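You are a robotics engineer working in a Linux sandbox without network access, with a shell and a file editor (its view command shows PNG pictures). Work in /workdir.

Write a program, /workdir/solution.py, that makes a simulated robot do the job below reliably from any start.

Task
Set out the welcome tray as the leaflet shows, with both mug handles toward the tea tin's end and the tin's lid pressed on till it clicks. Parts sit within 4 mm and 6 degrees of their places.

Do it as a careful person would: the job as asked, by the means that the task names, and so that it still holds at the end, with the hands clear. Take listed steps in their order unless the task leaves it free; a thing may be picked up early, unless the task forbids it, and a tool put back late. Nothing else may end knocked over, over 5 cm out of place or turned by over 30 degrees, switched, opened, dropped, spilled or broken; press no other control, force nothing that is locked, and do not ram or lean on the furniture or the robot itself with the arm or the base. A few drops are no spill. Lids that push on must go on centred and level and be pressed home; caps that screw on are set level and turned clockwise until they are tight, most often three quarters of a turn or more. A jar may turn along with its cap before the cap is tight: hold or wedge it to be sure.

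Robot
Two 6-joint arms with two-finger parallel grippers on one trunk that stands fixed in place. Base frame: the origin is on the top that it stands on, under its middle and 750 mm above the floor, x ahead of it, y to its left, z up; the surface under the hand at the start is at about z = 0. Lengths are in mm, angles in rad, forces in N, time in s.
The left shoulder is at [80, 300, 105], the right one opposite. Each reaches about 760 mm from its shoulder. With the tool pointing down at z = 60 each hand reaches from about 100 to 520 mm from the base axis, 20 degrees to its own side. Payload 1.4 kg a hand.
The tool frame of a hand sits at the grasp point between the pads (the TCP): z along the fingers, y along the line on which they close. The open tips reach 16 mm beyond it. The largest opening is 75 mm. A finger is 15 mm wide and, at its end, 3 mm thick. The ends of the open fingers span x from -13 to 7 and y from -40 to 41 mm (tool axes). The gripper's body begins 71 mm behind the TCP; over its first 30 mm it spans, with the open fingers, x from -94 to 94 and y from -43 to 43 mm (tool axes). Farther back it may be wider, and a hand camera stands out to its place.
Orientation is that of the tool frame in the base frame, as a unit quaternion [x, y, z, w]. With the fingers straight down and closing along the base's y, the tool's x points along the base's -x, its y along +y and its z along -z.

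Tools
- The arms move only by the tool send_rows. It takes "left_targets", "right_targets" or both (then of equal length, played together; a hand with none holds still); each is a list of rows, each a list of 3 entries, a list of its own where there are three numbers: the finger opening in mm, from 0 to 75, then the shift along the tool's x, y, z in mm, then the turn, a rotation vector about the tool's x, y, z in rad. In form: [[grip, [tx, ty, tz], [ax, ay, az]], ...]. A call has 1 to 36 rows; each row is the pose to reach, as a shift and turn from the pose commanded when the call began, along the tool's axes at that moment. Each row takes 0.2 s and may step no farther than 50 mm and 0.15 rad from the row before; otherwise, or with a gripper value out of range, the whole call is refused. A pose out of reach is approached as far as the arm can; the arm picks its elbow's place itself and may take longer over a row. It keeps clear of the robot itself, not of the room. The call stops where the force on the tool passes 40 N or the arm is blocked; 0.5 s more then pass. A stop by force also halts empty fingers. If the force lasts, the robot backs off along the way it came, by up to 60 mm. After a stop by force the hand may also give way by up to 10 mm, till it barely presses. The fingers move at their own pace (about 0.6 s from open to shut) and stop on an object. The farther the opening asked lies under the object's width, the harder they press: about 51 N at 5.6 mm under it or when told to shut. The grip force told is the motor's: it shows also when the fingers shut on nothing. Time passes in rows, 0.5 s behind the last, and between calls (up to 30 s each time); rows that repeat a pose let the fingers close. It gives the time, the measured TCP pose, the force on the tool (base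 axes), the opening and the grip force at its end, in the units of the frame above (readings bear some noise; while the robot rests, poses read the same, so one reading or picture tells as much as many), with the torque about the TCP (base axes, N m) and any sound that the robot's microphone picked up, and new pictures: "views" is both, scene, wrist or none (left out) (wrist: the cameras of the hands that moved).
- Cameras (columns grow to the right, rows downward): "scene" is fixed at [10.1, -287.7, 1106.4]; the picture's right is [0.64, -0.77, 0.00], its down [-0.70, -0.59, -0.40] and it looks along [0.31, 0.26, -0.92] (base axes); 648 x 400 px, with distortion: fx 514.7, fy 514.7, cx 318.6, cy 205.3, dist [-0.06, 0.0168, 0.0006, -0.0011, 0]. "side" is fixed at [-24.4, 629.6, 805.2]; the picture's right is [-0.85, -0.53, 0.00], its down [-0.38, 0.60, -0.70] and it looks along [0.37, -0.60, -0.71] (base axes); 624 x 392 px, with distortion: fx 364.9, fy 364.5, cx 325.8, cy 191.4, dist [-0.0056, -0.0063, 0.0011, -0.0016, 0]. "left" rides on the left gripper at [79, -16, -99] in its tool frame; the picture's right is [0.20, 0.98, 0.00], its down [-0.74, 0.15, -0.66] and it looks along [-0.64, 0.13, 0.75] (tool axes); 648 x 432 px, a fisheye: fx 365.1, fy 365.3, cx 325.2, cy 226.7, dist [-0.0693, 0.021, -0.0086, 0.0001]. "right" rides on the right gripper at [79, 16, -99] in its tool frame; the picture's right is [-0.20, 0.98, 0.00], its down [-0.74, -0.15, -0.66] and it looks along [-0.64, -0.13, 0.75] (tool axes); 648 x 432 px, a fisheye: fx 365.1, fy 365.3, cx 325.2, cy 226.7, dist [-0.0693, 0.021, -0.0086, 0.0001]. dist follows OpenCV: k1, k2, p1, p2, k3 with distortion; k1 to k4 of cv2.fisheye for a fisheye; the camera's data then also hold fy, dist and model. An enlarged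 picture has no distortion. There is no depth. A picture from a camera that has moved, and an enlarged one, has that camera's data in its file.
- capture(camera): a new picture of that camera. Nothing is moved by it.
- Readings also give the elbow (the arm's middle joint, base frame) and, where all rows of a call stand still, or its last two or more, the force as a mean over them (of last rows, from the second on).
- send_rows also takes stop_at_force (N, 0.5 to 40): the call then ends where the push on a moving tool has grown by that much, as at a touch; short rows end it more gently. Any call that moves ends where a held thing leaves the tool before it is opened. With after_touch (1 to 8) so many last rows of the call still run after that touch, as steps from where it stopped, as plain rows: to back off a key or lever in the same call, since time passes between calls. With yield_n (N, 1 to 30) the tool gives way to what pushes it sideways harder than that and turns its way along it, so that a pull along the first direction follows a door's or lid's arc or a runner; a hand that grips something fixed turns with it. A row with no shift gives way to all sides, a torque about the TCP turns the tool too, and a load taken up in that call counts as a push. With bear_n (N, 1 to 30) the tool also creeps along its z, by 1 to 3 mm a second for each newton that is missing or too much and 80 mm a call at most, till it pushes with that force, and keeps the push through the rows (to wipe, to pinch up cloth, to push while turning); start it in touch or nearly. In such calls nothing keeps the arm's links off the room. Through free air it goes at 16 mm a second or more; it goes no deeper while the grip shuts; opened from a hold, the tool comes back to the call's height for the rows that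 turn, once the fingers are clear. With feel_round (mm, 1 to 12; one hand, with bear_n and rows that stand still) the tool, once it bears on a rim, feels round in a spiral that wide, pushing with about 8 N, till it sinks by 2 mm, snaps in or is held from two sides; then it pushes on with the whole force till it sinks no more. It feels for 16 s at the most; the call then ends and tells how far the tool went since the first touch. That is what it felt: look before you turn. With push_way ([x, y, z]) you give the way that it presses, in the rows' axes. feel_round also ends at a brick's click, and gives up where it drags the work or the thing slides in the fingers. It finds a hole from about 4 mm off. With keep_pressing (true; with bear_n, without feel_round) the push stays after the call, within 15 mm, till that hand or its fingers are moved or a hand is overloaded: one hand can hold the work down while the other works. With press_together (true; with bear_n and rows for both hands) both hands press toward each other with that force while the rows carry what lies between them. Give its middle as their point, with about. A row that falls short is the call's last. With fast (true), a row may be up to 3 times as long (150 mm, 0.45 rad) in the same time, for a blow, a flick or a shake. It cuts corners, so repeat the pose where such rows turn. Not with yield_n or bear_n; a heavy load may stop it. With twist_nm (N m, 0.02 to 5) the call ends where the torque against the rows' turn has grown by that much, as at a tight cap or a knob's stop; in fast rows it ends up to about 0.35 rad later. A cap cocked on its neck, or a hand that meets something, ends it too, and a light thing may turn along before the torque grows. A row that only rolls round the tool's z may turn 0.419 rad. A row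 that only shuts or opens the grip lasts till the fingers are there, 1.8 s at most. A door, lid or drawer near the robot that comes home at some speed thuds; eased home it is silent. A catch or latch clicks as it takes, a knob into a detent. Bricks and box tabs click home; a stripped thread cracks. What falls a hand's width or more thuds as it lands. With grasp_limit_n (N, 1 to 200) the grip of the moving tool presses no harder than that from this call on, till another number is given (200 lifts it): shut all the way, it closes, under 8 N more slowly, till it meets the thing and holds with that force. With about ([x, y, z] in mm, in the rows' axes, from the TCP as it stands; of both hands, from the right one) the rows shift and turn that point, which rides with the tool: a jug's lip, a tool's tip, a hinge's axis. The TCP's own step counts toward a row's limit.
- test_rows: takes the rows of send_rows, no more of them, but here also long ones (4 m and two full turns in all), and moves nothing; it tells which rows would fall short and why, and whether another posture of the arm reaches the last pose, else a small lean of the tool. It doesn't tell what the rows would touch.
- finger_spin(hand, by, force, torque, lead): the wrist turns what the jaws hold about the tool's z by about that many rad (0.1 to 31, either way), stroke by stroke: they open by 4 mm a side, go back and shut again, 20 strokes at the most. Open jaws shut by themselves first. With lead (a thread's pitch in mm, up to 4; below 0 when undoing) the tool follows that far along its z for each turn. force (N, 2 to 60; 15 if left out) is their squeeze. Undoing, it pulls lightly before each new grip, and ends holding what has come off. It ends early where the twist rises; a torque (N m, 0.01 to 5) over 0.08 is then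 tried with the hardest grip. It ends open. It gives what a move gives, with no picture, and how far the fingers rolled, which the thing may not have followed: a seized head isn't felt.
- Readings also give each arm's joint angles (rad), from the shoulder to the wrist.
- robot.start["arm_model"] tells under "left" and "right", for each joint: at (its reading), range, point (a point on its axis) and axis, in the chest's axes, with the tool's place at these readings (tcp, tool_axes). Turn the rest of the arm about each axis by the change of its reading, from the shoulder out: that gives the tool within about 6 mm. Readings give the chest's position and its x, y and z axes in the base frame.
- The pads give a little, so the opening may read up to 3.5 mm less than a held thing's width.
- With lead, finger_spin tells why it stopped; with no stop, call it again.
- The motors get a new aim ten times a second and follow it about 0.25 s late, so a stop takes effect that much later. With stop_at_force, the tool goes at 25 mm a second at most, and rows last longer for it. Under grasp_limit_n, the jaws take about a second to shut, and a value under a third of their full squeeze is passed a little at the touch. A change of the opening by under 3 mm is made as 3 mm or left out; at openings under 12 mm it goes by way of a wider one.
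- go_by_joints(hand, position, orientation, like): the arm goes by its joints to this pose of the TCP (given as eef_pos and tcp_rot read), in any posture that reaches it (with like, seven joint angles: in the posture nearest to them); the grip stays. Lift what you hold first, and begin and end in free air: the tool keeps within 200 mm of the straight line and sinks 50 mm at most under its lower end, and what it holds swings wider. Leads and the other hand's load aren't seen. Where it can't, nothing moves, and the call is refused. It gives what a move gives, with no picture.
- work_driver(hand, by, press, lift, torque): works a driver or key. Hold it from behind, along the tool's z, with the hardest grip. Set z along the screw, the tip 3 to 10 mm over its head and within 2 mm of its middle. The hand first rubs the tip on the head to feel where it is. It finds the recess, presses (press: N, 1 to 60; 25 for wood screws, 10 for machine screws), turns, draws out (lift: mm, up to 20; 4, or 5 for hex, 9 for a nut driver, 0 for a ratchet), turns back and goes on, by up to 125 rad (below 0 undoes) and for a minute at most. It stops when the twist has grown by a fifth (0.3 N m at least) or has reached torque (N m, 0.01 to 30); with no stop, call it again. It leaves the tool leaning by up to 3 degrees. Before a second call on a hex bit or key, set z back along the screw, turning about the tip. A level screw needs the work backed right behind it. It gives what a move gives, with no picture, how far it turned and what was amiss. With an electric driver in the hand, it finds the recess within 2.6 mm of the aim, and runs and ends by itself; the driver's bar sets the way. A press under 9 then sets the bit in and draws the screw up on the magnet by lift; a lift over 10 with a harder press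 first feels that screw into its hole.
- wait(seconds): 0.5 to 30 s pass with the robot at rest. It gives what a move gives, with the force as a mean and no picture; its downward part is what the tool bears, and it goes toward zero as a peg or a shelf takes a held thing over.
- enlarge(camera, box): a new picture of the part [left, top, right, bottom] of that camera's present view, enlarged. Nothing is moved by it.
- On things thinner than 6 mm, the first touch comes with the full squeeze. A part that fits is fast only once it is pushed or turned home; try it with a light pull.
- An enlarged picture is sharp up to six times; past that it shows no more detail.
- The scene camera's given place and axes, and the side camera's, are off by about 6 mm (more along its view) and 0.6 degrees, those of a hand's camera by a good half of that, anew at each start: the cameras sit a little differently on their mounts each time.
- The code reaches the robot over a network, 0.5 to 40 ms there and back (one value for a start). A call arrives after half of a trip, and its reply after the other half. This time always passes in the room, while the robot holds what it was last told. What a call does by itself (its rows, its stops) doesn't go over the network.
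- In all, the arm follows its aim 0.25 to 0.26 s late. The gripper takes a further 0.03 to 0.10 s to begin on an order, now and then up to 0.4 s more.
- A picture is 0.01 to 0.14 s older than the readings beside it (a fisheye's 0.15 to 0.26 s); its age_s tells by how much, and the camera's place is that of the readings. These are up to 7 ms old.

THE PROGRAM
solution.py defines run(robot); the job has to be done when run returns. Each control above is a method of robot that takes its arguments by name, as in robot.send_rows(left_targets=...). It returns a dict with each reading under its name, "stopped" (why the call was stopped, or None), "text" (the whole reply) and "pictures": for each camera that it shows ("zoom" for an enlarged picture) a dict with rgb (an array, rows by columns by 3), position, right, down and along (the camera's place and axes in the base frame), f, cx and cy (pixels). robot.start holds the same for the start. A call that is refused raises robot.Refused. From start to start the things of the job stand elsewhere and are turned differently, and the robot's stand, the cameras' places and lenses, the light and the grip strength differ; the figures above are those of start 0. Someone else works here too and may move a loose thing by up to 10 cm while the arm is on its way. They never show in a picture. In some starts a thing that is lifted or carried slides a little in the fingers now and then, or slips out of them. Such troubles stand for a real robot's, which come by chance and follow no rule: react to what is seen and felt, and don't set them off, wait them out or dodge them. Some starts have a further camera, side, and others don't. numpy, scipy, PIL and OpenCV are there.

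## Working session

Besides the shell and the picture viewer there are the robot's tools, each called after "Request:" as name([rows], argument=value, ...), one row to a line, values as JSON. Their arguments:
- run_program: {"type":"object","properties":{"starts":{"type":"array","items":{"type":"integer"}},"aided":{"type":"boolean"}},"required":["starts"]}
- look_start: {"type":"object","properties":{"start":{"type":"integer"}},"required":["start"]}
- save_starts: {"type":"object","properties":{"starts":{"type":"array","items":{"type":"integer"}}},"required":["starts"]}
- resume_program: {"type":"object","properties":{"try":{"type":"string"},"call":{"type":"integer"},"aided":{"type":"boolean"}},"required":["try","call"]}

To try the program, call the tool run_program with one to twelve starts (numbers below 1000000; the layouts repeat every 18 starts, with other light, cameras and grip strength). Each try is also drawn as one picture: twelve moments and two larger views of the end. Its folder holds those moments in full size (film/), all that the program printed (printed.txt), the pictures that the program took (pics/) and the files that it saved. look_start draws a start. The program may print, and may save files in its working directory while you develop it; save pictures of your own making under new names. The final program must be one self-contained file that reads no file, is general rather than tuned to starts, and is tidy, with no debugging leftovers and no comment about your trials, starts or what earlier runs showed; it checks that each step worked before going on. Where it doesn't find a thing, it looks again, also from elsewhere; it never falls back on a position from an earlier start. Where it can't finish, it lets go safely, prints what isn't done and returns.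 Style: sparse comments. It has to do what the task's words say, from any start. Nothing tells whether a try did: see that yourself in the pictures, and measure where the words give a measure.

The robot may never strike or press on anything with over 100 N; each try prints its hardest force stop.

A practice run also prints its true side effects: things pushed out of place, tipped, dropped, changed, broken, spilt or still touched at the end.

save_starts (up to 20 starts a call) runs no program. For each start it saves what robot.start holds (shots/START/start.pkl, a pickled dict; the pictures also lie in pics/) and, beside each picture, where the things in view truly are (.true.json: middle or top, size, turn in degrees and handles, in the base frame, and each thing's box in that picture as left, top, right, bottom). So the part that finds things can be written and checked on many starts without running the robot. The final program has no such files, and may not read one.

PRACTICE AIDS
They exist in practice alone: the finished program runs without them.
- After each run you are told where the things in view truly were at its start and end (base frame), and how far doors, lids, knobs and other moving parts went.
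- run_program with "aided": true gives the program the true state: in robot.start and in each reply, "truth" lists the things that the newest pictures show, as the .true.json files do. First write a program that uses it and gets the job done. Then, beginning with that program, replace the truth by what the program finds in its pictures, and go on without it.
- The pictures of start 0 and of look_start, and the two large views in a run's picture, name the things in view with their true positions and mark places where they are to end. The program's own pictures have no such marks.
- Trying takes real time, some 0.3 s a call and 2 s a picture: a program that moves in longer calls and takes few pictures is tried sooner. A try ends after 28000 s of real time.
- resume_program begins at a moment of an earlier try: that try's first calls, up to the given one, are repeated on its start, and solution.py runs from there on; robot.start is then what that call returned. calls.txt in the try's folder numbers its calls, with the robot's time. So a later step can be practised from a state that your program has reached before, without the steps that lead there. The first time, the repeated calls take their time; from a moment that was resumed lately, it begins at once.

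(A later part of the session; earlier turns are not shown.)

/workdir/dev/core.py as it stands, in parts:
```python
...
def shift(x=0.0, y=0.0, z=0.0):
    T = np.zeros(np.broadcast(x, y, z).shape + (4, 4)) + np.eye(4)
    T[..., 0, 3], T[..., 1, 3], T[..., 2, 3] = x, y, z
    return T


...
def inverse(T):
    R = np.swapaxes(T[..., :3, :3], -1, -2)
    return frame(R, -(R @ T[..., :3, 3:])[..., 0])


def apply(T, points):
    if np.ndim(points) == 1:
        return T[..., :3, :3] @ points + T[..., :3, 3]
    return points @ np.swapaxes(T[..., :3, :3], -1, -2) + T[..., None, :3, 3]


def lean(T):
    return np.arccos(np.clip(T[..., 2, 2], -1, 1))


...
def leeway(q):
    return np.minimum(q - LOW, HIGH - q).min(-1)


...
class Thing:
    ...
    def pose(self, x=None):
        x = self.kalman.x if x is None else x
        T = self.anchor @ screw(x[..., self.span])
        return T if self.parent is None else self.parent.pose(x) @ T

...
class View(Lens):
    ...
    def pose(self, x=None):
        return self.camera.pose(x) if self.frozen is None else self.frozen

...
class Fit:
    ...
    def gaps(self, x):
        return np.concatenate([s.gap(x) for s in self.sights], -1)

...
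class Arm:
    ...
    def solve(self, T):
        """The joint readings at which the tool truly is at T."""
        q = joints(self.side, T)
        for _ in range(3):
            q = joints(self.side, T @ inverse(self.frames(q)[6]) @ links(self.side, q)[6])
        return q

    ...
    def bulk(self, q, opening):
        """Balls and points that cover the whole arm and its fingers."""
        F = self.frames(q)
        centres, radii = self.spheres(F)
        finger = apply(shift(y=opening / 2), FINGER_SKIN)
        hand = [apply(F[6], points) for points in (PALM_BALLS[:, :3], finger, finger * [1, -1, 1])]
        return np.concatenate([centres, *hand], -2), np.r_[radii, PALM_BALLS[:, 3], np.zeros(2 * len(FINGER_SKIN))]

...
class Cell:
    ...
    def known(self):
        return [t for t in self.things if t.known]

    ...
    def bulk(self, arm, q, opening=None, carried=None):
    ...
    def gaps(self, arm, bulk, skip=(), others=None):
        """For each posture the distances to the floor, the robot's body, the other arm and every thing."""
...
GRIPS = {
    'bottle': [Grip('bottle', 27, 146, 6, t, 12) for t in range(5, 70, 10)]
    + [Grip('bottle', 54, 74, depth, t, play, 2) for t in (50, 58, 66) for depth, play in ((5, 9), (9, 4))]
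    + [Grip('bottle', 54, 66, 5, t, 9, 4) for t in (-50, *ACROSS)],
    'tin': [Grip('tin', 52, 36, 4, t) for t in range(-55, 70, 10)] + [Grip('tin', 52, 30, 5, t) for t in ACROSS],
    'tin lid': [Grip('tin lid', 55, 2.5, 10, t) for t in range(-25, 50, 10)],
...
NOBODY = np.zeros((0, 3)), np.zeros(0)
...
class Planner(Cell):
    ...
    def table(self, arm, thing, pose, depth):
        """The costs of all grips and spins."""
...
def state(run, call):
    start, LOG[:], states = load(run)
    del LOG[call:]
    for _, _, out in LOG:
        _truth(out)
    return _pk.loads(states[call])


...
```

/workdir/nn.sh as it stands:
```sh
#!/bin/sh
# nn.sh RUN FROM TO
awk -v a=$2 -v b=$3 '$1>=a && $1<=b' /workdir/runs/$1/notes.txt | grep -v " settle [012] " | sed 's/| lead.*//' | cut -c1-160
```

Request:
run_program(starts=[19,20,21,23,25,26,30,34], aided=true)

```text
start 19: the program ran to its end; ended at 249 s after 114 calls; force stops 0; side effects: none; picture: runs/018_start19/film.png
truly, at the start (base frame, mm): welcome tray middle [337.0, 8.0, 11.0], turned -89.0 degrees; infuser mug middle [261.0, 284.0, 51.0], turned -167.0 degrees; tea infuser middle [375.0, 284.0, 43.0], turned 88.0 degrees; infuser lid middle [258.0, -431.0, 22.0], turned -62.0 degrees; mineral water bottle middle [472.0, -119.0, 26.0], turned -2.0 degrees; infuser mug middle [266.0, 395.0, 51.0], turned 148.0 degrees; tea infuser middle [379.0, 384.0, 43.0], turned 88.0 degrees; infuser lid middle [458.0, 331.0, 24.0], turned 88.0 degrees; mineral water bottle middle [453.0, -370.0, 90.0], turned -70.0 degrees; tea tin middle [361.0, -410.0, 43.0], turned 117.0 degrees; tin lid middle [269.0, -277.0, 16.0], turned 73.0 degrees; mug board middle [355.0, 335.0, 4.0], turned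 -92.0 degrees; bottle board middle [355.0, -325.0, 4.0], turned -90.0 degrees; duster middle [637.0, 385.0, 19.0], its own corners [[595.0, 387.0, 2.0], [580.0, 319.0, 18.0], [577.0, 316.0, 20.0], [668.0, 484.0, 2.0]], 25% lying open; hand brush middle [490.0, -730.0, 69.0], turned 160.0 degrees; tray leaflet middle [631.0, 11.0, 133.0], turned -91.0 degrees
truly, at the end (base frame, mm): welcome tray middle [337.0, 8.0, 11.0], turned -89.0 degrees; infuser mug middle [261.0, 284.0, 51.0], turned -167.0 degrees; tea infuser middle [375.0, 284.0, 43.0], turned 88.0 degrees; infuser lid middle [258.0, -431.0, 22.0], turned -62.0 degrees; mineral water bottle middle [472.0, -119.0, 26.0], turned -2.0 degrees; infuser mug middle [266.0, 395.0, 51.0], turned 148.0 degrees; tea infuser middle [379.0, 384.0, 43.0], turned 88.0 degrees; infuser lid middle [458.0, 331.0, 24.0], turned 88.0 degrees; mineral water bottle middle [387.0, 69.0, 92.0], turned -9.0 degrees; tea tin middle [361.0, -410.0, 43.0], turned 117.0 degrees; tin lid middle [269.0, -277.0, 16.0], turned 73.0 degrees; mug board middle [355.0, 335.0, 4.0], turned -92.0 degrees; bottle board middle [355.0, -325.0, 4.0], turned -90.0 degrees; duster middle [619.0, -359.0, 19.0], its own corners [[696.0, -340.0, 2.0], [603.0, -383.0, 2.0], [544.0, -468.0, 2.0], [678.0, -307.0, 5.0]], 29% lying open
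something is in the way of the left hand
something is in the way of the right hand
no grip reaches the bottle and its place
no grip reaches the bottle and its place
no grip reaches the bottle and its place
no grip reaches the bottle and its place
no grip reaches the bottle and its place
the bottle does not get to its place
Not in place: bottle, tin, tin lid, infuser lid, infuser lid, mug, mug, infuser, infuser
cpu 121 calls 114 MB 278

start 20: the program ran to its end; ended at 938 s after 580 calls; force stops 0; side effects: none; picture: runs/018_start20/film.png
truly, at the start (base frame, mm): welcome tray middle [294.0, 36.0, 11.0], turned 107.0 degrees; infuser mug middle [214.0, 333.0, 51.0], turned -162.0 degrees; tea infuser middle [327.0, 344.0, 43.0], turned 93.0 degrees; infuser lid middle [255.0, -377.0, 24.0], turned -87.0 degrees; mineral water bottle middle [410.0, -266.0, 90.0], turned -105.0 degrees; infuser mug middle [208.0, 444.0, 51.0], turned 153.0 degrees; tea infuser middle [321.0, 444.0, 43.0], turned 93.0 degrees; infuser lid middle [405.0, 399.0, 24.0], turned 93.0 degrees; mineral water bottle middle [400.0, -364.0, 90.0], turned 102.0 degrees; tea tin middle [312.0, -258.0, 43.0], turned -84.0 degrees; tin lid middle [225.0, -292.0, 16.0], turned 96.0 degrees; bottle board middle [317.0, -302.0, 4.0], turned -84.0 degrees; mug board middle [302.0, 393.0, 4.0], turned -87.0 degrees; duster middle [587.0, 435.0, 19.0], its own corners [[545.0, 437.0, 2.0], [530.0, 369.0, 18.0], [527.0, 366.0, 20.0], [618.0, 534.0, 2.0]], 25% lying open; duster middle [569.0, -309.0, 19.0], its own corners [[646.0, -290.0, 2.0], [553.0, -333.0, 2.0], [494.0, -418.0, 2.0], [628.0, -257.0, 5.0]], 29% lying open; tray leaflet middle [567.0, 53.0, 133.0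], turned -86.0 degrees
truly, at the end (base frame, mm): welcome tray middle [294.0, 36.0, 11.0], turned 107.0 degrees; infuser mug middle [365.0, -54.0, 53.0], turned 107.0 degrees; tea infuser middle [369.0, -67.0, 75.0], turned 20.0 degrees; infuser lid middle [255.0, -377.0, 24.0], turned -87.0 degrees; mineral water bottle middle [225.0, 78.0, 92.0], turned -43.0 degrees; infuser mug middle [330.0, 63.0, 53.0], turned 107.0 degrees; tea infuser middle [460.0, 298.0, 38.0], turned -128.0 degrees; infuser lid middle [405.0, 399.0, 24.0], turned 94.0 degrees; mineral water bottle middle [262.0, -38.0, 92.0], turned 93.0 degrees; tea tin middle [298.0, 169.0, 45.0], turned -52.0 degrees; tin lid middle [298.0, 169.0, 78.0], turned 159.0 degrees; mug board middle [302.0, 393.0, 4.0], turned -86.0 degrees; bottle board middle [317.0, -302.0, 4.0], turned -84.0 degrees; duster middle [569.0, -309.0, 19.0], its own corners [[646.0, -290.0, 2.0], [553.0, -333.0, 2.0], [494.0, -418.0, 2.0], [628.0, -257.0, 5.0]], 29% lying open; hand brush middle [440.0, -680.0, 69.0], turned 160.0 degrees; duster middle [587.0, 435.0, 19.0], its own corners [[545.0, 437.0, 2.0], [530.0, 369.0, 18.0], [527.0, 366.0, 20.0], [618.0, 534.0, 2.0]], 25% lying open
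drop bottle [ 403. -195.   69.]
the bottle slips
the bottle is not seen in the right hand
drop mug [327. 135. 115.]
the mug slips
the mug is not seen in the left hand
drop infuser [398. 227. 102.]
the infuser slips
the infuser is not seen in the left hand
no grip reaches the infuser and its place
no grip reaches the infuser and its place
no grip reaches the infuser and its place
no grip reaches the infuser and its place
no grip reaches the infuser and its place
no grip reaches the infuser and its place
the infuser does not get to its place
Not in place: infuser lid, infuser lid, infuser
cpu 304 calls 580 MB 272

start 21: the program ran to its end; ended at 827 s after 232 calls; force stops 0; side effects: tea bottle1 on the floor; picture: runs/018_start21/film.png
truly, at the start (base frame, mm): welcome tray middle [291.0, -53.0, 11.0], turned -89.0 degrees; infuser mug middle [213.0, 231.0, 51.0], turned -165.0 degrees; tea infuser middle [327.0, 235.0, 43.0], turned 90.0 degrees; infuser lid middle [228.0, -419.0, 24.0], turned 117.0 degrees; mineral water bottle middle [456.0, -202.0, 27.0], turned -180.0 degrees; infuser mug middle [214.0, 342.0, 51.0], turned 150.0 degrees; tea infuser middle [327.0, 335.0, 43.0], turned 90.0 degrees; infuser lid middle [408.0, 285.0, 24.0], turned 90.0 degrees; mineral water bottle middle [373.0, -480.0, 90.0], turned 147.0 degrees; tea tin middle [257.0, -301.0, 43.0], turned 132.0 degrees; tin lid middle [352.0, -381.0, 16.0], turned 12.0 degrees; mug board middle [305.0, 285.0, 4.0], turned -90.0 degrees; bottle board middle [274.0, -378.0, 4.0], turned -98.0 degrees; duster middle [587.0, 335.0, 19.0], its own corners [[545.0, 337.0, 2.0], [530.0, 269.0, 18.0], [527.0, 266.0, 20.0], [618.0, 434.0, 2.0]], 25% lying open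; duster middle [569.0, -409.0, 19.0], its own corners [[646.0, -390.0, 2.0], [553.0, -433.0, 2.0], [494.0, -518.0, 2.0], [628.0, -357.0, 5.0]], 29% lying open; tray leaflet middle [565.0, -61.0, 133.0], turned -87.0 degrees
truly, at the end (base frame, mm): welcome tray middle [291.0, -53.0, 11.0], turned -89.0 degrees; infuser mug middle [213.0, 231.0, 51.0], turned -165.0 degrees; tea infuser middle [327.0, 235.0, 43.0], turned 90.0 degrees; infuser lid middle [228.0, -419.0, 24.0], turned 117.0 degrees; mineral water bottle middle [456.0, -202.0, 27.0], turned -180.0 degrees; infuser mug middle [214.0, 342.0, 51.0], turned 150.0 degrees; tea infuser middle [327.0, 335.0, 43.0], turned 90.0 degrees; infuser lid middle [408.0, 285.0, 24.0], turned 90.0 degrees; mineral water bottle middle [598.0, -543.0, -699.0], turned -172.0 degrees; tea tin middle [257.0, -301.0, 43.0], turned 132.0 degrees; tin lid middle [330.0, -367.0, 16.0], turned 12.0 degrees; mug board middle [305.0, 285.0, 4.0], turned -90.0 degrees; bottle board middle [274.0, -378.0, 4.0], turned -98.0 degrees; duster middle [587.0, 335.0, 19.0], its own corners [[545.0, 337.0, 2.0], [530.0, 269.0, 18.0], [527.0, 266.0, 20.0], [618.0, 434.0, 2.0]], 25% lying open; duster middle [575.0, -413.0, 16.0], its own corners [[649.0, -382.0, 2.0], [559.0, -430.0, 3.0], [518.0, -534.0, 2.0], [630.0, -355.0, 5.0]], 30% lying open; tray leaflet middle [565.0, -61.0, 133.0], turned -87.0 degrees
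drop bottle [ 394. -403.   49.]
the bottle slips
the bottle is not seen in the right hand
the bottle is not to be found
the bottle is not to be found
the bottle is not to be found
the bottle is not to be found
the bottle is not to be found
the bottle is not to be found
the bottle does not get to its place
Not in place: bottle, bottle, tin, tin lid, infuser lid, infuser lid, mug, mug, infuser, infuser
cpu 568 calls 232 MB 273

start 23: the program ran to its end; ended at 896 s after 655 calls; force stops 0; side effects: none; picture: runs/018_start23/film.png
truly, at the start (base frame, mm): welcome tray middle [320.0, 5.0, 11.0], turned -90.0 degrees; infuser mug middle [263.0, 281.0, 51.0], turned -165.0 degrees; tea infuser middle [377.0, 285.0, 43.0], turned 90.0 degrees; infuser lid middle [281.0, -411.0, 24.0], turned 155.0 degrees; mineral water bottle middle [406.0, -259.0, 90.0], turned 103.0 degrees; infuser mug middle [264.0, 392.0, 51.0], turned 150.0 degrees; tea infuser middle [377.0, 385.0, 43.0], turned 90.0 degrees; infuser lid middle [458.0, 335.0, 24.0], turned 90.0 degrees; mineral water bottle middle [463.0, -501.0, 40.0], turned 46.0 degrees; tea tin middle [307.0, -237.0, 43.0], turned -176.0 degrees; tin lid middle [275.0, -333.0, 16.0], turned -1.0 degrees; mug board middle [355.0, 335.0, 4.0], turned -90.0 degrees; bottle board middle [355.0, -324.0, 4.0], turned -90.0 degrees; duster middle [637.0, 385.0, 19.0], its own corners [[595.0, 387.0, 2.0], [580.0, 319.0, 18.0], [577.0, 316.0, 20.0], [668.0, 484.0, 2.0]], 25% lying open; duster middle [619.0, -359.0, 19.0], its own corners [[696.0, -340.0, 2.0], [603.0, -383.0, 2.0], [544.0, -468.0, 2.0], [678.0, -307.0, 5.0]], 29% lying open; tray leaflet middle [615.0, 5.0, 133.0], turned -90.0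 degrees
truly, at the end (base frame, mm): welcome tray middle [320.0, 5.0, 11.0], turned -90.0 degrees; infuser mug middle [279.0, -10.0, 53.0], turned -89.0 degrees; tea infuser middle [280.0, 5.0, 75.0], turned 45.0 degrees; infuser lid middle [278.0, 125.0, 119.0], turned -115.0 degrees; mineral water bottle middle [372.0, 64.0, 92.0], turned 132.0 degrees; infuser mug middle [279.0, 110.0, 53.0], turned -91.0 degrees; tea infuser middle [278.0, 126.0, 75.0], turned 23.0 degrees; infuser lid middle [282.0, 5.0, 119.0], turned 104.0 degrees; mineral water bottle middle [371.0, -55.0, 92.0], turned -169.0 degrees; tea tin middle [279.0, -119.0, 45.0], turned -146.0 degrees; tin lid middle [279.0, -119.0, 78.0], turned 63.0 degrees; bottle board middle [355.0, -324.0, 4.0], turned -90.0 degrees; mug board middle [355.0, 335.0, 4.0], turned -90.0 degrees; duster middle [619.0, -359.0, 19.0], its own corners [[696.0, -340.0, 2.0], [603.0, -383.0, 2.0], [544.0, -468.0, 2.0], [678.0, -307.0, 5.0]], 29% lying open
drop tin lid [ 300. -250.   73.]
the tin lid slips
the tin lid is not seen in the right hand
drop infuser [384. 338.  56.]
the infuser slips
the infuser is not seen in the left hand
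drop infuser lid [350. 144. 133.]
the infuser lid slips
the infuser lid is not seen in the left hand
The tray is set out.
cpu 212 calls 655 MB 274

start 25: the program ran to its end; ended at 832 s after 256 calls; force stops 0; side effects: none; picture: runs/018_start25/film.png
truly, at the start (base frame, mm): welcome tray middle [284.0, -17.0, 11.0], turned -96.0 degrees; infuser mug middle [215.0, 279.0, 51.0], turned -162.0 degrees; tea infuser middle [329.0, 288.0, 43.0], turned 93.0 degrees; infuser lid middle [310.0, -423.0, 24.0], turned -152.0 degrees; mineral water bottle middle [396.0, -296.0, 90.0], turned -84.0 degrees; infuser mug middle [211.0, 391.0, 51.0], turned 153.0 degrees; tea infuser middle [324.0, 388.0, 43.0], turned 93.0 degrees; infuser lid middle [407.0, 342.0, 24.0], turned 93.0 degrees; mineral water bottle middle [415.0, -419.0, 90.0], turned -52.0 degrees; tea tin middle [268.0, -261.0, 43.0], turned -143.0 degrees; tin lid middle [277.0, -339.0, 16.0], turned -90.0 degrees; mug board middle [304.0, 337.0, 4.0], turned -87.0 degrees; bottle board middle [303.0, -354.0, 4.0], turned -84.0 degrees; duster middle [569.0, -359.0, 19.0], its own corners [[646.0, -340.0, 2.0], [553.0, -383.0, 2.0], [494.0, -468.0, 2.0], [628.0, -307.0, 5.0]], 29% lying open; duster middle [587.0, 385.0, 19.0], its own corners [[545.0, 387.0, 2.0], [530.0, 319.0, 18.0], [527.0, 316.0, 20.0], [618.0, 484.0, 2.0]], 25% lying open; tray leaflet middle [527.0, -9.0, 133.0], turned -93.0 degrees
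truly, at the end (base frame, mm): welcome tray middle [284.0, -17.0, 11.0], turned -96.0 degrees; infuser mug middle [215.0, 279.0, 51.0], turned -162.0 degrees; tea infuser middle [329.0, 288.0, 43.0], turned 93.0 degrees; infuser lid middle [310.0, -423.0, 24.0], turned -152.0 degrees; mineral water bottle middle [546.0, -275.0, 27.0], turned 98.0 degrees; infuser mug middle [211.0, 391.0, 51.0], turned 153.0 degrees; tea infuser middle [324.0, 388.0, 43.0], turned 93.0 degrees; infuser lid middle [407.0, 342.0, 24.0], turned 93.0 degrees; mineral water bottle middle [415.0, -419.0, 90.0], turned -52.0 degrees; tea tin middle [268.0, -261.0, 43.0], turned -143.0 degrees; tin lid middle [277.0, -339.0, 16.0], turned -90.0 degrees; bottle board middle [303.0, -354.0, 4.0], turned -84.0 degrees; mug board middle [304.0, 337.0, 4.0], turned -87.0 degrees; duster middle [570.0, -364.0, 18.0], its own corners [[649.0, -341.0, 2.0], [553.0, -383.0, 2.0], [493.0, -468.0, 2.0], [629.0, -312.0, 5.0]], 28% lying open; duster middle [587.0, 385.0, 19.0], its own corners [[545.0, 387.0, 2.0], [530.0, 319.0, 18.0], [527.0, 316.0, 20.0], [618.0, 484.0, 2.0]], 25% lying open; tray leaflet middle [527.0, -9.0, 133.0], turned -93.0 degrees
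drop bottle [ 409. -271.  100.]
the bottle slips
the bottle is not seen in the right hand
the bottle is not to be found
the bottle is not to be found
the bottle is not to be found
the bottle is not to be found
the bottle is not to be found
the bottle is not to be found
the bottle does not get to its place
Not in place: bottle, bottle, tin, tin lid, infuser lid, infuser lid, mug, mug, infuser, infuser
cpu 534 calls 256 MB 273

start 26: the program ran to its end; ended at 347 s after 221 calls; force stops 0; side effects: none; picture: runs/018_start26/film.png
truly, at the start (base frame, mm): welcome tray middle [335.0, 24.0, 11.0], turned -90.0 degrees; infuser mug middle [259.0, 300.0, 51.0], turned -168.0 degrees; tea infuser middle [373.0, 298.0, 43.0], turned 87.0 degrees; infuser lid middle [331.0, -428.0, 24.0], turned -62.0 degrees; mineral water bottle middle [499.0, -147.0, 27.0], turned -179.0 degrees; infuser mug middle [267.0, 411.0, 51.0], turned 147.0 degrees; tea infuser middle [379.0, 398.0, 43.0], turned 87.0 degrees; infuser lid middle [457.0, 343.0, 24.0], turned 87.0 degrees; mineral water bottle middle [477.0, -374.0, 90.0], turned 24.0 degrees; tea tin middle [347.0, -320.0, 43.0], turned -174.0 degrees; tin lid middle [268.0, -317.0, 16.0], turned 86.0 degrees; mug board middle [354.0, 349.0, 4.0], turned -93.0 degrees; bottle board middle [357.0, -342.0, 4.0], turned -94.0 degrees; duster middle [619.0, -359.0, 19.0], its own corners [[696.0, -340.0, 2.0], [603.0, -383.0, 2.0], [544.0, -468.0, 2.0], [678.0, -307.0, 5.0]], 29% lying open; duster middle [637.0, 385.0, 19.0], its own corners [[595.0, 387.0, 2.0], [580.0, 319.0, 18.0], [577.0, 316.0, 20.0], [668.0, 484.0, 2.0]], 25% lying open; tray leaflet middle [613.0, -19.0, 133.0], turned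 -90.0 degrees
truly, at the end (base frame, mm): welcome tray middle [335.0, 24.0, 11.0], turned -90.0 degrees; infuser mug middle [259.0, 300.0, 51.0], turned -168.0 degrees; tea infuser middle [373.0, 298.0, 43.0], turned 87.0 degrees; infuser lid middle [331.0, -428.0, 24.0], turned -62.0 degrees; mineral water bottle middle [386.0, -35.0, 92.0], turned 99.0 degrees; infuser mug middle [267.0, 411.0, 51.0], turned 147.0 degrees; tea infuser middle [379.0, 398.0, 43.0], turned 87.0 degrees; infuser lid middle [457.0, 343.0, 24.0], turned 87.0 degrees; mineral water bottle middle [388.0, 85.0, 92.0], turned 86.0 degrees; tea tin middle [294.0, -100.0, 45.0], turned -125.0 degrees; tin lid middle [320.0, -168.0, 21.0], turned -61.0 degrees; bottle board middle [357.0, -342.0, 4.0], turned -94.0 degrees; mug board middle [354.0, 349.0, 4.0], turned -93.0 degrees; duster middle [619.0, -359.0, 19.0], its own corners [[696.0, -340.0, 2.0], [603.0, -383.0, 2.0], [544.0, -468.0, 2.0], [678.0, -307.0, 5.0]], 29% lying open
drop tin lid [ 312. -131.  103.]
the tin lid slips
the tin lid is not seen in the right hand
no grip reaches the tin lid and its place
no grip reaches the tin lid and its place
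no grip reaches the tin lid and its place
no grip reaches the tin lid and its place
no grip reaches the tin lid and its place
no grip reaches the tin lid and its place
the tin lid does not get to its place
Not in place: tin lid, infuser lid, infuser lid, mug, mug, infuser, infuser
cpu 136 calls 221 MB 279

start 30: the program ran to its end; ended at 918 s after 648 calls; force stops 0; side effects: none; picture: runs/018_start30/film.png
truly, at the start (base frame, mm): welcome tray middle [318.0, -8.0, 11.0], turned -84.0 degrees; infuser mug middle [265.0, 278.0, 51.0], turned -161.0 degrees; tea infuser middle [379.0, 289.0, 43.0], turned 94.0 degrees; infuser lid middle [277.0, -433.0, 22.0], turned 96.0 degrees; mineral water bottle middle [447.0, -300.0, 90.0], turned -97.0 degrees; infuser mug middle [259.0, 389.0, 51.0], turned 154.0 degrees; tea infuser middle [372.0, 389.0, 43.0], turned 94.0 degrees; infuser lid middle [456.0, 344.0, 24.0], turned 94.0 degrees; mineral water bottle middle [418.0, -402.0, 90.0], turned -43.0 degrees; tea tin middle [350.0, -288.0, 43.0], turned -97.0 degrees; tin lid middle [281.0, -244.0, 16.0], turned 100.0 degrees; mug board middle [353.0, 338.0, 4.0], turned -86.0 degrees; bottle board middle [344.0, -333.0, 4.0], turned -97.0 degrees; duster middle [637.0, 385.0, 19.0], its own corners [[595.0, 387.0, 2.0], [580.0, 319.0, 18.0], [577.0, 316.0, 20.0], [668.0, 484.0, 2.0]], 25% lying open; hand brush middle [490.0, -730.0, 69.0], turned 160.0 degrees; tray leaflet middle [617.0, -12.0, 133.0], turned -88.0 degrees
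truly, at the end (base frame, mm): welcome tray middle [318.0, -8.0, 11.0], turned -84.0 degrees; infuser mug middle [278.0, -27.0, 53.0], turned -84.0 degrees; tea infuser middle [276.0, -11.0, 75.0], turned 39.0 degrees; infuser lid middle [265.0, 109.0, 119.0], turned -154.0 degrees; mineral water bottle middle [363.0, 57.0, 92.0], turned -47.0 degrees; infuser mug middle [266.0, 93.0, 53.0], turned -84.0 degrees; tea infuser middle [264.0, 108.0, 75.0], turned 39.0 degrees; infuser lid middle [276.0, -11.0, 119.0], turned 40.0 degrees; mineral water bottle middle [376.0, -64.0, 92.0], turned 19.0 degrees; tea tin middle [291.0, -137.0, 45.0], turned -61.0 degrees; tin lid middle [291.0, -137.0, 78.0], turned 48.0 degrees; bottle board middle [344.0, -333.0, 4.0], turned -97.0 degrees; mug board middle [354.0, 338.0, 4.0], turned -86.0 degrees; duster middle [619.0, -359.0, 19.0], its own corners [[696.0, -340.0, 2.0], [603.0, -383.0, 2.0], [544.0, -468.0, 2.0], [678.0, -307.0, 5.0]], 29% lying open
drop bottle [ 437. -332.   52.]
the bottle slips
the bottle is not seen in the right hand
drop tin lid [ 289. -231.   62.]
the tin lid slips
the tin lid is not seen in the right hand
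drop mug [272. 303.  50.]
the mug slips
the mug is not seen in the left hand
The tray is set out.
cpu 223 calls 648 MB 277

start 34: the program ran to its end; ended at 1040 s after 722 calls; force stops 0; side effects: none; picture: runs/018_start34/film.png
truly, at the start (base frame, mm): welcome tray middle [316.0, 22.0, 11.0], turned -90.0 degrees; infuser mug middle [260.0, 277.0, 51.0], turned -163.0 degrees; tea infuser middle [374.0, 284.0, 43.0], turned 92.0 degrees; infuser lid middle [347.0, -434.0, 21.0], turned -104.0 degrees; mineral water bottle middle [385.0, -255.0, 90.0], turned 32.0 degrees; infuser mug middle [258.0, 388.0, 51.0], turned 152.0 degrees; tea infuser middle [371.0, 384.0, 43.0], turned 92.0 degrees; infuser lid middle [453.0, 336.0, 24.0], turned 92.0 degrees; mineral water bottle middle [459.0, -420.0, 90.0], turned 67.0 degrees; tea tin middle [366.0, -346.0, 43.0], turned 126.0 degrees; tin lid middle [297.0, -217.0, 14.0], turned -88.0 degrees; mug board middle [350.0, 333.0, 4.0], turned -88.0 degrees; bottle board middle [355.0, -325.0, 4.0], turned -90.0 degrees; duster middle [619.0, -359.0, 19.0], its own corners [[696.0, -340.0, 2.0], [603.0, -383.0, 2.0], [544.0, -468.0, 2.0], [678.0, -307.0, 5.0]], 29% lying open; duster middle [637.0, 385.0, 19.0], its own corners [[595.0, 387.0, 2.0], [580.0, 319.0, 18.0], [577.0, 316.0, 20.0], [668.0, 484.0, 2.0]], 25% lying open; hand brush middle [490.0, -730.0, 69.0], turned 160.0 degrees
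truly, at the end (base frame, mm): welcome tray middle [317.0, 22.0, 11.0], turned -90.0 degrees; infuser mug middle [274.0, 7.0, 53.0], turned -89.0 degrees; tea infuser middle [275.0, 22.0, 75.0], turned 33.0 degrees; infuser lid middle [274.0, 142.0, 119.0], turned 28.0 degrees; mineral water bottle middle [367.0, 82.0, 92.0], turned 62.0 degrees; infuser mug middle [274.0, 128.0, 53.0], turned -89.0 degrees; tea infuser middle [275.0, 142.0, 75.0], turned 32.0 degrees; infuser lid middle [275.0, 23.0, 119.0], turned 34.0 degrees; mineral water bottle middle [370.0, -38.0, 92.0], turned -60.0 degrees; tea tin middle [275.0, -104.0, 45.0], turned 171.0 degrees; tin lid middle [275.0, -104.0, 78.0], turned 3.0 degrees; mug board middle [351.0, 333.0, 4.0], turned -88.0 degrees; bottle board middle [355.0, -325.0, 4.0], turned -90.0 degrees; duster middle [619.0, -359.0, 19.0], its own corners [[696.0, -340.0, 2.0], [603.0, -383.0, 2.0], [544.0, -468.0, 2.0], [678.0, -307.0, 5.0]], 29% lying open
stopped in row 5 (right hand): the held thing left the tool; the commanded pose is now the measured one
drop tin lid [ 274. -194.  101.]
the tin lid slips
the tin lid is not seen in the right hand
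drop mug [256. 320.  53.]
the mug slips
the mug is not seen in the left hand
drop infuser lid [ 462. -201.  159.]
the infuser lid slips
the infuser lid is not seen in the right hand
The tray is set out.
cpu 253 calls 722 MB 276
```

```bash
cd /workdir; ./nn.sh 018_start19 0 200 | cut -c1-170
```

```text
5 found tray 0.81 False False [81. 39. 35. 32.]
15 found board 0.68 False False [68. 67. 67. 67. 54. 54. 50. 50.]
35 found board 0.73 False False [73. 73. 60. 60. 58. 43. 43. 40.]
45 found leaflet 0.9 False False [90.]
45 found bottle 0.65 False True [65. 60. 56. 56. 52. 39. 33.  9.]
45 found bottle 0.56 False False [65. 60. 56. 56. 52. 39. 33.  9.]
45 found tin 0.68 False True [68. 63. 41.]
45 found tin lid 0.83 False True [83. 77. 77. 35. 25.]
45 found infuser lid 0.52 False True [52. 52. 48. 26.]
45 found infuser lid 0.52 False False [52. 52. 48. 26.]
45 found mug 0.72 False True [72. 66. 65. 61. 48.  5.  5.]
45 found mug 0.66 False True [72. 66. 65. 61. 48.  5.  5.]
45 found infuser 0.65 False True [65. 62. 60. 57. 55.]
45 found infuser 0.62 False True [65. 62. 60. 57. 55.]
45 survey tray true [337.0, 8.0, 11.0] 0 err [ 3.2 -4.6  2.2] 0.6
45 survey leaflet true [631.0, 11.0, 133.0] 0 err [-19.9  -3.4   4.4] 59.4
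45 survey board true [355.0, 335.0, 4.0] 0 err [ 2.1 -4.6  0.6] 0.1
45 survey board true [355.0, -325.0, 4.0] 0 err [ 4.3 -3.9  0.8] 0.0
45 survey bottle true [453.0, -370.0, 90.0] 0 err [ 3.6 -4.1  0.5] 0.1
45 survey bottle true [472.0, -119.0, 26.0] 90 err [ 3.  -3.8  1.6] 0.1
45 survey tin true [361.0, -410.0, 43.0] 0 err [ 3.6 -3.8  1.1] 0.1
45 survey tin lid true [269.0, -277.0, 16.0] 0 err [ 4.3 -4.6  0.3] 0.0
45 survey infuser lid true [458.0, 331.0, 24.0] 0 err [ 2.1 -5.  -0.6] 0.0
45 survey infuser lid true [258.0, -431.0, 22.0] 22 err [ 4.8 -4.1 -1.5] -3.0
45 survey mug true [261.0, 284.0, 51.0] 0 err [ 1.8 -4.7  0.1] -0.0
45 survey mug true [266.0, 395.0, 51.0] 0 err [ 2.3 -4.6  0.2] -0.2
45 survey infuser true [375.0, 284.0, 43.0] 0 err [ 2.7 -4.3 -0.9] 0.1
45 survey infuser true [379.0, 384.0, 43.0] 0 err [ 2.2 -4.3 -0.5] 0.1
45 plan bottle -0.0 right direct [-9.3  7.7 90.  50.2  3.1  6.9] 3
50 follow bottle 0.52 121 2
50 follow bottle 0.6 85 2
50 follow tin 0.0 0 2
50 UNSEEN tin true [361.0, -410.0, 43.0] 0 err [ 3.6 -3.8  1.1] 0.1
50 follow tin lid 0.77 68 2
50 follow infuser lid 0.0 0 2
50 UNSEEN infuser lid true [258.0, -431.0, 22.0] 22 err [ 4.8 -4.1 -1.5] -3.1
53 follow bottle 0.49 127 1
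53 approach bottle true [453.0, -370.0, 90.0] 0 err [ 3.  -3.4 -0.2] 0.2 
56 follow bottle 0.55 139 1
56 approach bottle true [453.0, -370.0, 90.0] 0 err [ 3.3 -3.4 -0.3] 0.2 
57 width bottle 26.6
63 follow bottle 0.66 131 2
63 follow tray 0.68 972 2
64 follow bottle 0.55 140 3
64 follow tin 0.52 26 3
64 follow tin lid 0.75 100 3
64 follow infuser lid 0.32 46 3
64 UNSEEN infuser lid true [258.0, -431.0, 22.0] 22 err [ 4.8 -4.2 -1.5] -3.1
64 lifted bottle true [453.0, -370.0, 118.0] 0 err [ 3.1 -3.4 -1.5] 0.1 
68 follow bottle 0.64 247 2
68 follow tray 0.69 976 2
68 hover bottle true [389.0, 69.0, 125.0] 1 err [ 2.7 -5.   0.1] -0.6 | miss [ 1.8 -0.7 32.9] 0.5 0.0 | host [ 3.  -4.7  2.3] 0.5 
72 follow bottle 0.68 244 2
72 follow tray 0.68 933 2
72 hover bottle true [387.0, 70.0, 108.0] 0 err [ 3.2 -5.3 -0.3] 0.3 | miss [-0.7 -0.1 15.5] 0.2 0.0 | host [ 3.  -4.7  2.3] 0.5 
79 follow bottle 0.65 221 2
79 down bottle true [386.0, 69.0, 92.0] 0 err [ 4.1 -5.1 -0.2] 0.2 | miss [-0.5 -1.  -0.4] 0.1 0.0 | host [ 3.  -4.7  2.3] 0.5 
85 follow bottle 0.67 252 2
85 released bottle true [387.0, 69.0, 92.0] 0 err [ 2.2 -4.8  0.1] 0.4 | miss [-1.8 -0.5 -0. ] 0.3 0.0 | host [ 3.  -4.7  2.3] 0.5 
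85 plan bottle 69.2 left [180. 100.   0.] [-49.9  56.7  46.6  46.4  -3.4  44.6] 15
91 follow bottle 0.66 136 2
91 follow tin lid 0.76 62 2
95 follow bottle 0.62 111 1
95 approach bottle true [472.0, -119.0, 26.0] 90 err [ 1.8 -3.   1.5] -0.7 
97 TROUBLE something is in the way of the left hand
99 plan bottle 38.1 right direct [ 34.5  48.5  62.5  70.2  22.3 -49.8] 16
105 follow bottle 0.64 209 2
105 follow tin lid 0.76 40 2
108 follow bottle 0.64 162 1
108 approach bottle true [472.0, -119.0, 26.0] 90 err [ 2.5 -3.4  0.9] 0.0 
110 TROUBLE something is in the way of the right hand
112 plan bottle inf left direct [-21.6  56.2 107.7 -87.7  74.   18.9] 0
112 TROUBLE no grip reaches the bottle and its place
112 plan bottle inf left direct [-21.6  56.2 107.7 -87.7  74.   18.9] 0
112 TROUBLE no grip reaches the bottle and its place
112 plan bottle inf left direct [-21.6  56.2 107.7 -87.7  74.   18.9] 0
112 TROUBLE no grip reaches the bottle and its place
112 plan bottle inf left direct [-21.6  56.2 107.7 -87.7  74.   18.9] 0
112 TROUBLE no grip reaches the bottle and its place
112 plan bottle inf left direct [-21.6  56.2 107.7 -87.7  74.   18.9] 0
112 TROUBLE no grip reaches the bottle and its place
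112 TROUBLE the bottle does not get to its place
```

View /workdir/runs/018_start19/film.png

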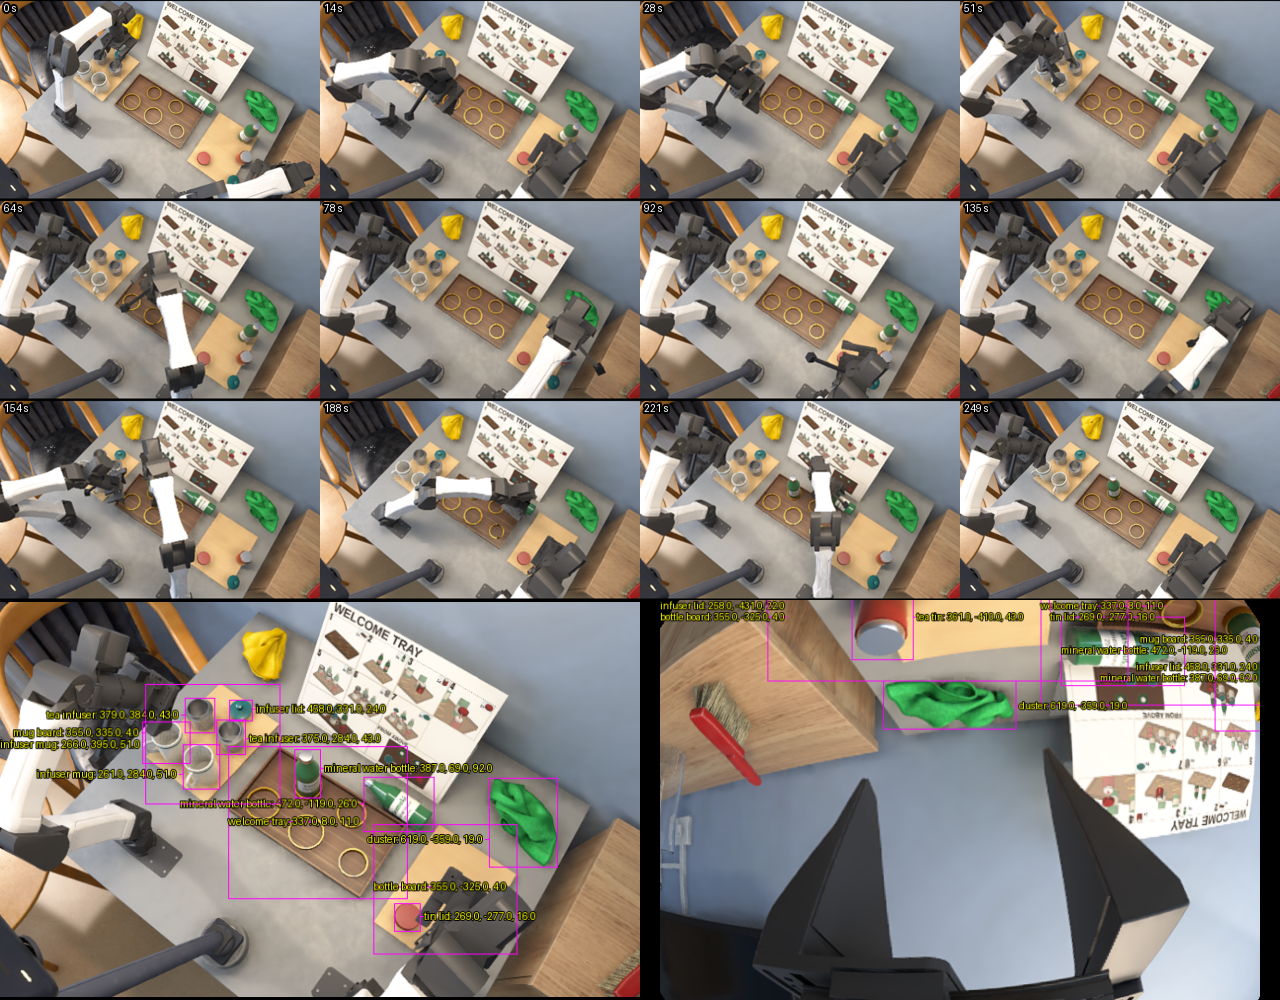

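```bash
cd /workdir && cat dev/t32.py; cat dev/t26.py; awk '$1>=85 && $1<=112' runs/018_start19/notes.txt | cut -c1-200 | head -24; grep -h "plan bottle" runs/*_start1/notes.txt runs/*_start3/notes.txt runs/*_start8/notes.txt runs/018_start26/notes.txt | cut -c1-120
```

```text
from t10 import *
# plan table for a thing at a recorded state: RUN CALL KIND
j,V=state(sys.argv[1],int(sys.argv[2]));kind=sys.argv[3]
t=max([t for t in j.parts[kind] if t.known and t not in j.done],key=lambda t:lean(t.pose()))
print(t.middle(),lean(t.pose())/DEG,t.pose()[:3,2])
for a in j.arms:
    c,T=j.table(a,t,t.pose(),8)
    print(a.name,[(k,round(c[k].min(),1),round(abs(T[k,c[k].argmin(),2,1]),2)) for k in range(len(c)) if np.isfinite(c[k].min())])
p=next(p for k,ps in j.steps() if k==kind for p in ps if p not in j.done.values())
j.plan(t,p);print(NOTES[-1])
from t10 import *
start,L,ST=load(sys.argv[1]);C={}
for i,(n,k,o) in enumerate(L[:int(sys.argv[3])]):
    if n!='send_rows': continue
    s='left' if 'left_targets' in k else 'right';side=1 if s=='left' else -1
    P=lambda o:frame(Rotation.from_quat(o[s+'_tcp_rot']).as_matrix(),o[s+'_eef_pos'])
    r=k[s+'_targets'][-1];C[s]=C.get(s,P(start))@screw(np.r_[r[1],r[2]])
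    if i>=int(sys.argv[2]): print(i,s,len(k[s+'_targets']),'pos',o[s+'_eef_pos'],'q',(joints(side,P(o))/DEG).round(1),'lead',((joints(side,C[s])-joints(side,P(o)))*1000).round(),'F',o[s+'_contact_force'],o['stopped'],o.get('heard'))
85 follow bottle 0.67 252 2
85 released bottle true [387.0, 69.0, 92.0] 0 err [ 2.2 -4.8  0.1] 0.4 | miss [-1.8 -0.5 -0. ] 0.3 0.0 | host [ 3.  -4.7  2.3] 0.5 | lead [ 0.1 -1.9  2.5 -2.1  1.3  1. ]
85 plan bottle 69.2 left [180. 100.   0.] [-49.9  56.7  46.6  46.4  -3.4  44.6] 15
91 follow bottle 0.66 136 2
91 follow tin lid 0.76 62 2
93 settle 1 1.7 0.2
95 follow bottle 0.62 111 1
95 approach bottle true [472.0, -119.0, 26.0] 90 err [ 1.8 -3.   1.5] -0.7 | lead [-1.7 -0.7  4.  -1.6  0.4 -1.4]
95 settle 0 1.4 0.2
97 TROUBLE something is in the way of the left hand
99 plan bottle 38.1 right direct [ 34.5  48.5  62.5  70.2  22.3 -49.8] 16
105 follow bottle 0.64 209 2
105 follow tin lid 0.76 40 2
106 settle 0 0.9 0.2
108 follow bottle 0.64 162 1
108 approach bottle true [472.0, -119.0, 26.0] 90 err [ 2.5 -3.4  0.9] 0.0 | lead [ 0.  -0.5  0.6 -0.5  0.3  0.2]
108 settle 0 1.0 0.4
110 TROUBLE something is in the way of the right hand
112 plan bottle inf left direct [-21.6  56.2 107.7 -87.7  74.   18.9] 0
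112 TROUBLE no grip reaches the bottle and its place
112 plan bottle inf left direct [-21.6  56.2 107.7 -87.7  74.   18.9] 0
112 TROUBLE no grip reaches the bottle and its place
112 plan bottle inf left direct [-21.6  56.2 107.7 -87.7  74.   18.9] 0
112 TROUBLE no grip reaches the bottle and its place
64 plan bottle -0.2 right direct [-9.3  7.6 90.5 49.9  3.3  7. ] 3
104 plan bottle 42.3 right direct [ 38.4  50.4  62.8  68.6  33.8 -41.2] 12
43 plan bottle -0.7 right direct [-30.7   5.1  89.4  59.1  -0.1  -1. ] 2
88 plan bottle 18.7 right direct [ 33.2  29.3  99.9  40.3  36.8 -51.4] 12
43 plan bottle -0.2 right direct [-9.  10.2 86.9 47.2  4.2  4.2] 3
81 plan bottle 27.0 right direct [ 37.1  40.2  83.9  42.2  40.7 -50.2] 12
45 plan bottle 0.2 right direct [ -8.3   2.  100.8  31.6   6.1   5.2] 4
93 plan bottle 19.2 right direct [ 36.1  42.2  77.8  49.8  37.2 -51. ] 12
```

```bash
cd /workdir && python3 dev/t26.py 018_start19 92 111 2>&1 | cut -c1-200
```

```text
92 left 2 pos [446.1, -108.4, 78.2] q [-51.2  49.2  49.4  51.8  -5.2  42.9] lead [ -4.  -7.  20. -10.  -1.  -4.] F [-0.3, 0.3, 0.2] None None
95 left 12 pos [457.2, -121.5, 45.3] q [-50.9  56.6  42.8  51.9  -4.1  43. ] lead [  8.  23.  18. -58.  -9.   9.] F [-4.0, 2.6, 1.8] None None
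96 left 2 pos [457.9, -122.8, 40.7] q [-50.8  57.1  42.9  51.3  -3.9  42.9] lead [ 16.  31.  33. -96. -25.  15.] F [-5.4, 1.1, 7.3] None None
97 left 4 pos [457.2, -122.8, 41.7] q [-50.9  56.7  43.6  51.   -3.9  43. ] lead [ 10.  22.  10. -40. -19.  10.] F [-0.3, -1.0, 5.8] None None
98 left 13 pos [443.4, -106.3, 79.9] q [-51.   47.1  52.8  50.   -4.1  44.1] lead [ -0. -18.  16.  -3.   9.   6.] F [2.0, -2.4, 0.3] None None
99 left 32 pos [250.2, 329.1, 259.8] q [ 12.3 -29.5  97.3  78.3   6.9  10.3] lead [10. -0. -0.  7.  8.  1.] F [0.6, -0.3, 0.7] None None
100 right 20 pos [457.5, -112.8, 91.4] q [ 37.4  48.2  50.   84.   22.3 -46.7] lead [ 0.  9. -4.  1.  4. -3.] F [-1.9, -1.0, 0.6] None None
101 right 4 pos [458.6, -112.4, 89.4] q [ 37.4  48.8  49.3  84.3  22.3 -46.7] lead [ 1. -3.  8. -3.  4. -3.] F [-2.0, -2.4, -1.8] None None
105 right 4 pos [461.6, -116.6, 79.9] q [ 36.8  49.6  50.3  83.   22.8 -46.2] lead [-5.  5.  3. -1.  5.  1.] F [2.6, 1.6, 1.6] None None
108 right 11 pos [468.9, -128.7, 48.6] q [ 35.1  48.6  59.1  74.2  22.9 -48.4] lead [-16.  22.  32. -46.   6. -11.] F [1.9, 5.9, 8.6] None None
109 right 2 pos [468.8, -128.7, 48.2] q [ 35.2  47.7  60.8  72.8  22.9 -48.9] lead [-28.  54.  28. -60.   6.  -8.] F [0.3, 7.3, 13.0] None None
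110 right 4 pos [468.9, -128.4, 48.8] q [ 35.2  47.8  60.5  73.   22.9 -48.9] lead [-17.  37.   7. -25.   3.  -3.] F [-5.9, -0.6, 4.0] None None
```

```bash
cd /workdir && python3 dev/t32.py 018_start19 85 bottle; cat > dev/t35.py <<'E'
from t10 import *
j,V=state(sys.argv[1],int(sys.argv[2]));kind=sys.argv[3]
t=max([t for t in j.parts[kind] if t.known and t not in j.done],key=lambda t:lean(t.pose()))
arm=j.arms[int(sys.argv[4])]
print(t.pose().round(2),apply(inverse(j.tray.pose()),apply(t.pose(),np.array([[0,0,0.],[0,0,104]]))))
c,T=j.table(arm,t,t.pose(),8)
names=['floor','body','other']+[x.kind for x in j.known() if x is not t]
for k in map(int,sys.argv[5].split(',')):
  g=GRIPS[kind][k]
  for i,tool in enumerate(T[k]):
    Q=arm.solve(np.stack([tool,shift(z=26)@tool,tool@shift(z=-g.back),tool]))
    if leeway(Q).min()<0: continue
    G=j.gaps(arm,arm.bulk(Q,np.array([g.opening]*3+[(g.opening+g.width)/2])),(t,),NOBODY);G[:,0]+=j.floor
    print(k,i,round(c[k,i],1),'lee',round(leeway(Q).min(),2),'roll',round(tool[2,1],2),[(names[r.argmin()],round(r.min(),1)) for r in G])
E
python3 dev/t35.py 018_start19 85 bottle 1 12,16 | sed 's/np.float64//g' | cut -c1-170
```

```text
[ 475.1 -122.7   27.1] 90.19092994745715 [ 0.  1. -0.]
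left [(15, np.float64(51.0), np.float64(0.42))]
right [(14, np.float64(24.9), np.float64(0.17)), (17, np.float64(23.2), np.float64(0.17))]
85 plan bottle 71.9 left [180. 100.   0.] [-49.9  56.7  46.6  46.4  -3.4  44.6] 15
[[   0.1   -1.     0.   471.6]
 [  -0.     0.     1.  -204.6]
 [  -1.    -0.1   -0.    27.4]
 [   0.     0.     0.     1. ]] [[211.2 126.2  27.2]
 [107.5 133.3  26.9]]
12 15 inf lee 0.38 roll -0.57 [('tray', (-1.3)), ('bottle', (4.9)), ('bottle', (-21.7)), ('tray', (-2.1))]
12 16 inf lee 0.26 roll -0.5 [('tray', (-2.3)), ('bottle', (13.6)), ('bottle', (-10.7)), ('tray', (-0.6))]
12 17 inf lee 0.12 roll -0.42 [('tray', (-1.6)), ('tray', (14.2)), ('bottle', (1.7)), ('tray', (-0.7))]
16 15 inf lee 0.58 roll -0.57 [('floor', (-2.9)), ('tray', (8.7)), ('bottle', (0.4)), ('tray', (-2.1))]
16 16 inf lee 0.45 roll -0.5 [('tray', (-1.0)), ('tray', (8.2)), ('bottle', (12.8)), ('tray', (-1.2))]
16 17 inf lee 0.32 roll -0.42 [('tray', (-1.8)), ('tray', (7.8)), ('bottle', (25.0)), ('tray', (-2.3))]
16 18 inf lee 0.18 roll -0.34 [('tray', (-2.4)), ('tray', (8.6)), ('bottle', (26.0)), ('tray', (-2.3))]
16 19 inf lee 0.02 roll -0.26 [('tray', (0.1)), ('tray', (10.7)), ('bottle', (29.0)), ('tray', (0.6))]
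```

```bash
cd /workdir && cat dev/t28.py | head -30; python3 dev/t28.py 018_start19 "(472,-119,26)" 91-109 130
```

```text
from t10 import *
# crops round a point: RUN x y z calls
H=int(sys.argv[4]) if len(sys.argv)>4 else 60;S=180/H;run=sys.argv[1];P=np.array(eval(sys.argv[2]),float);start,L,ST=load(run);ims=[]
lo,hi=map(int,sys.argv[3].split("-"))
for c in [c for c in sorted(ST) if lo<=c<=hi]:
    core.LOG[:]=L[:c];j,V=pickle.loads(ST[c])
    for v in V:
        p=v.project(apply(inverse(v.pose()),P));x,y=(np.clip(p,H,v.size-H)*S).astype(int)
        ims.append(cv2.resize(v.rgb[...,::-1],None,fx=S,fy=S,interpolation=cv2.INTER_CUBIC)[y-180:y+180,x-180:x+180])
mont(ims,'v/a.png',5,.8)
```

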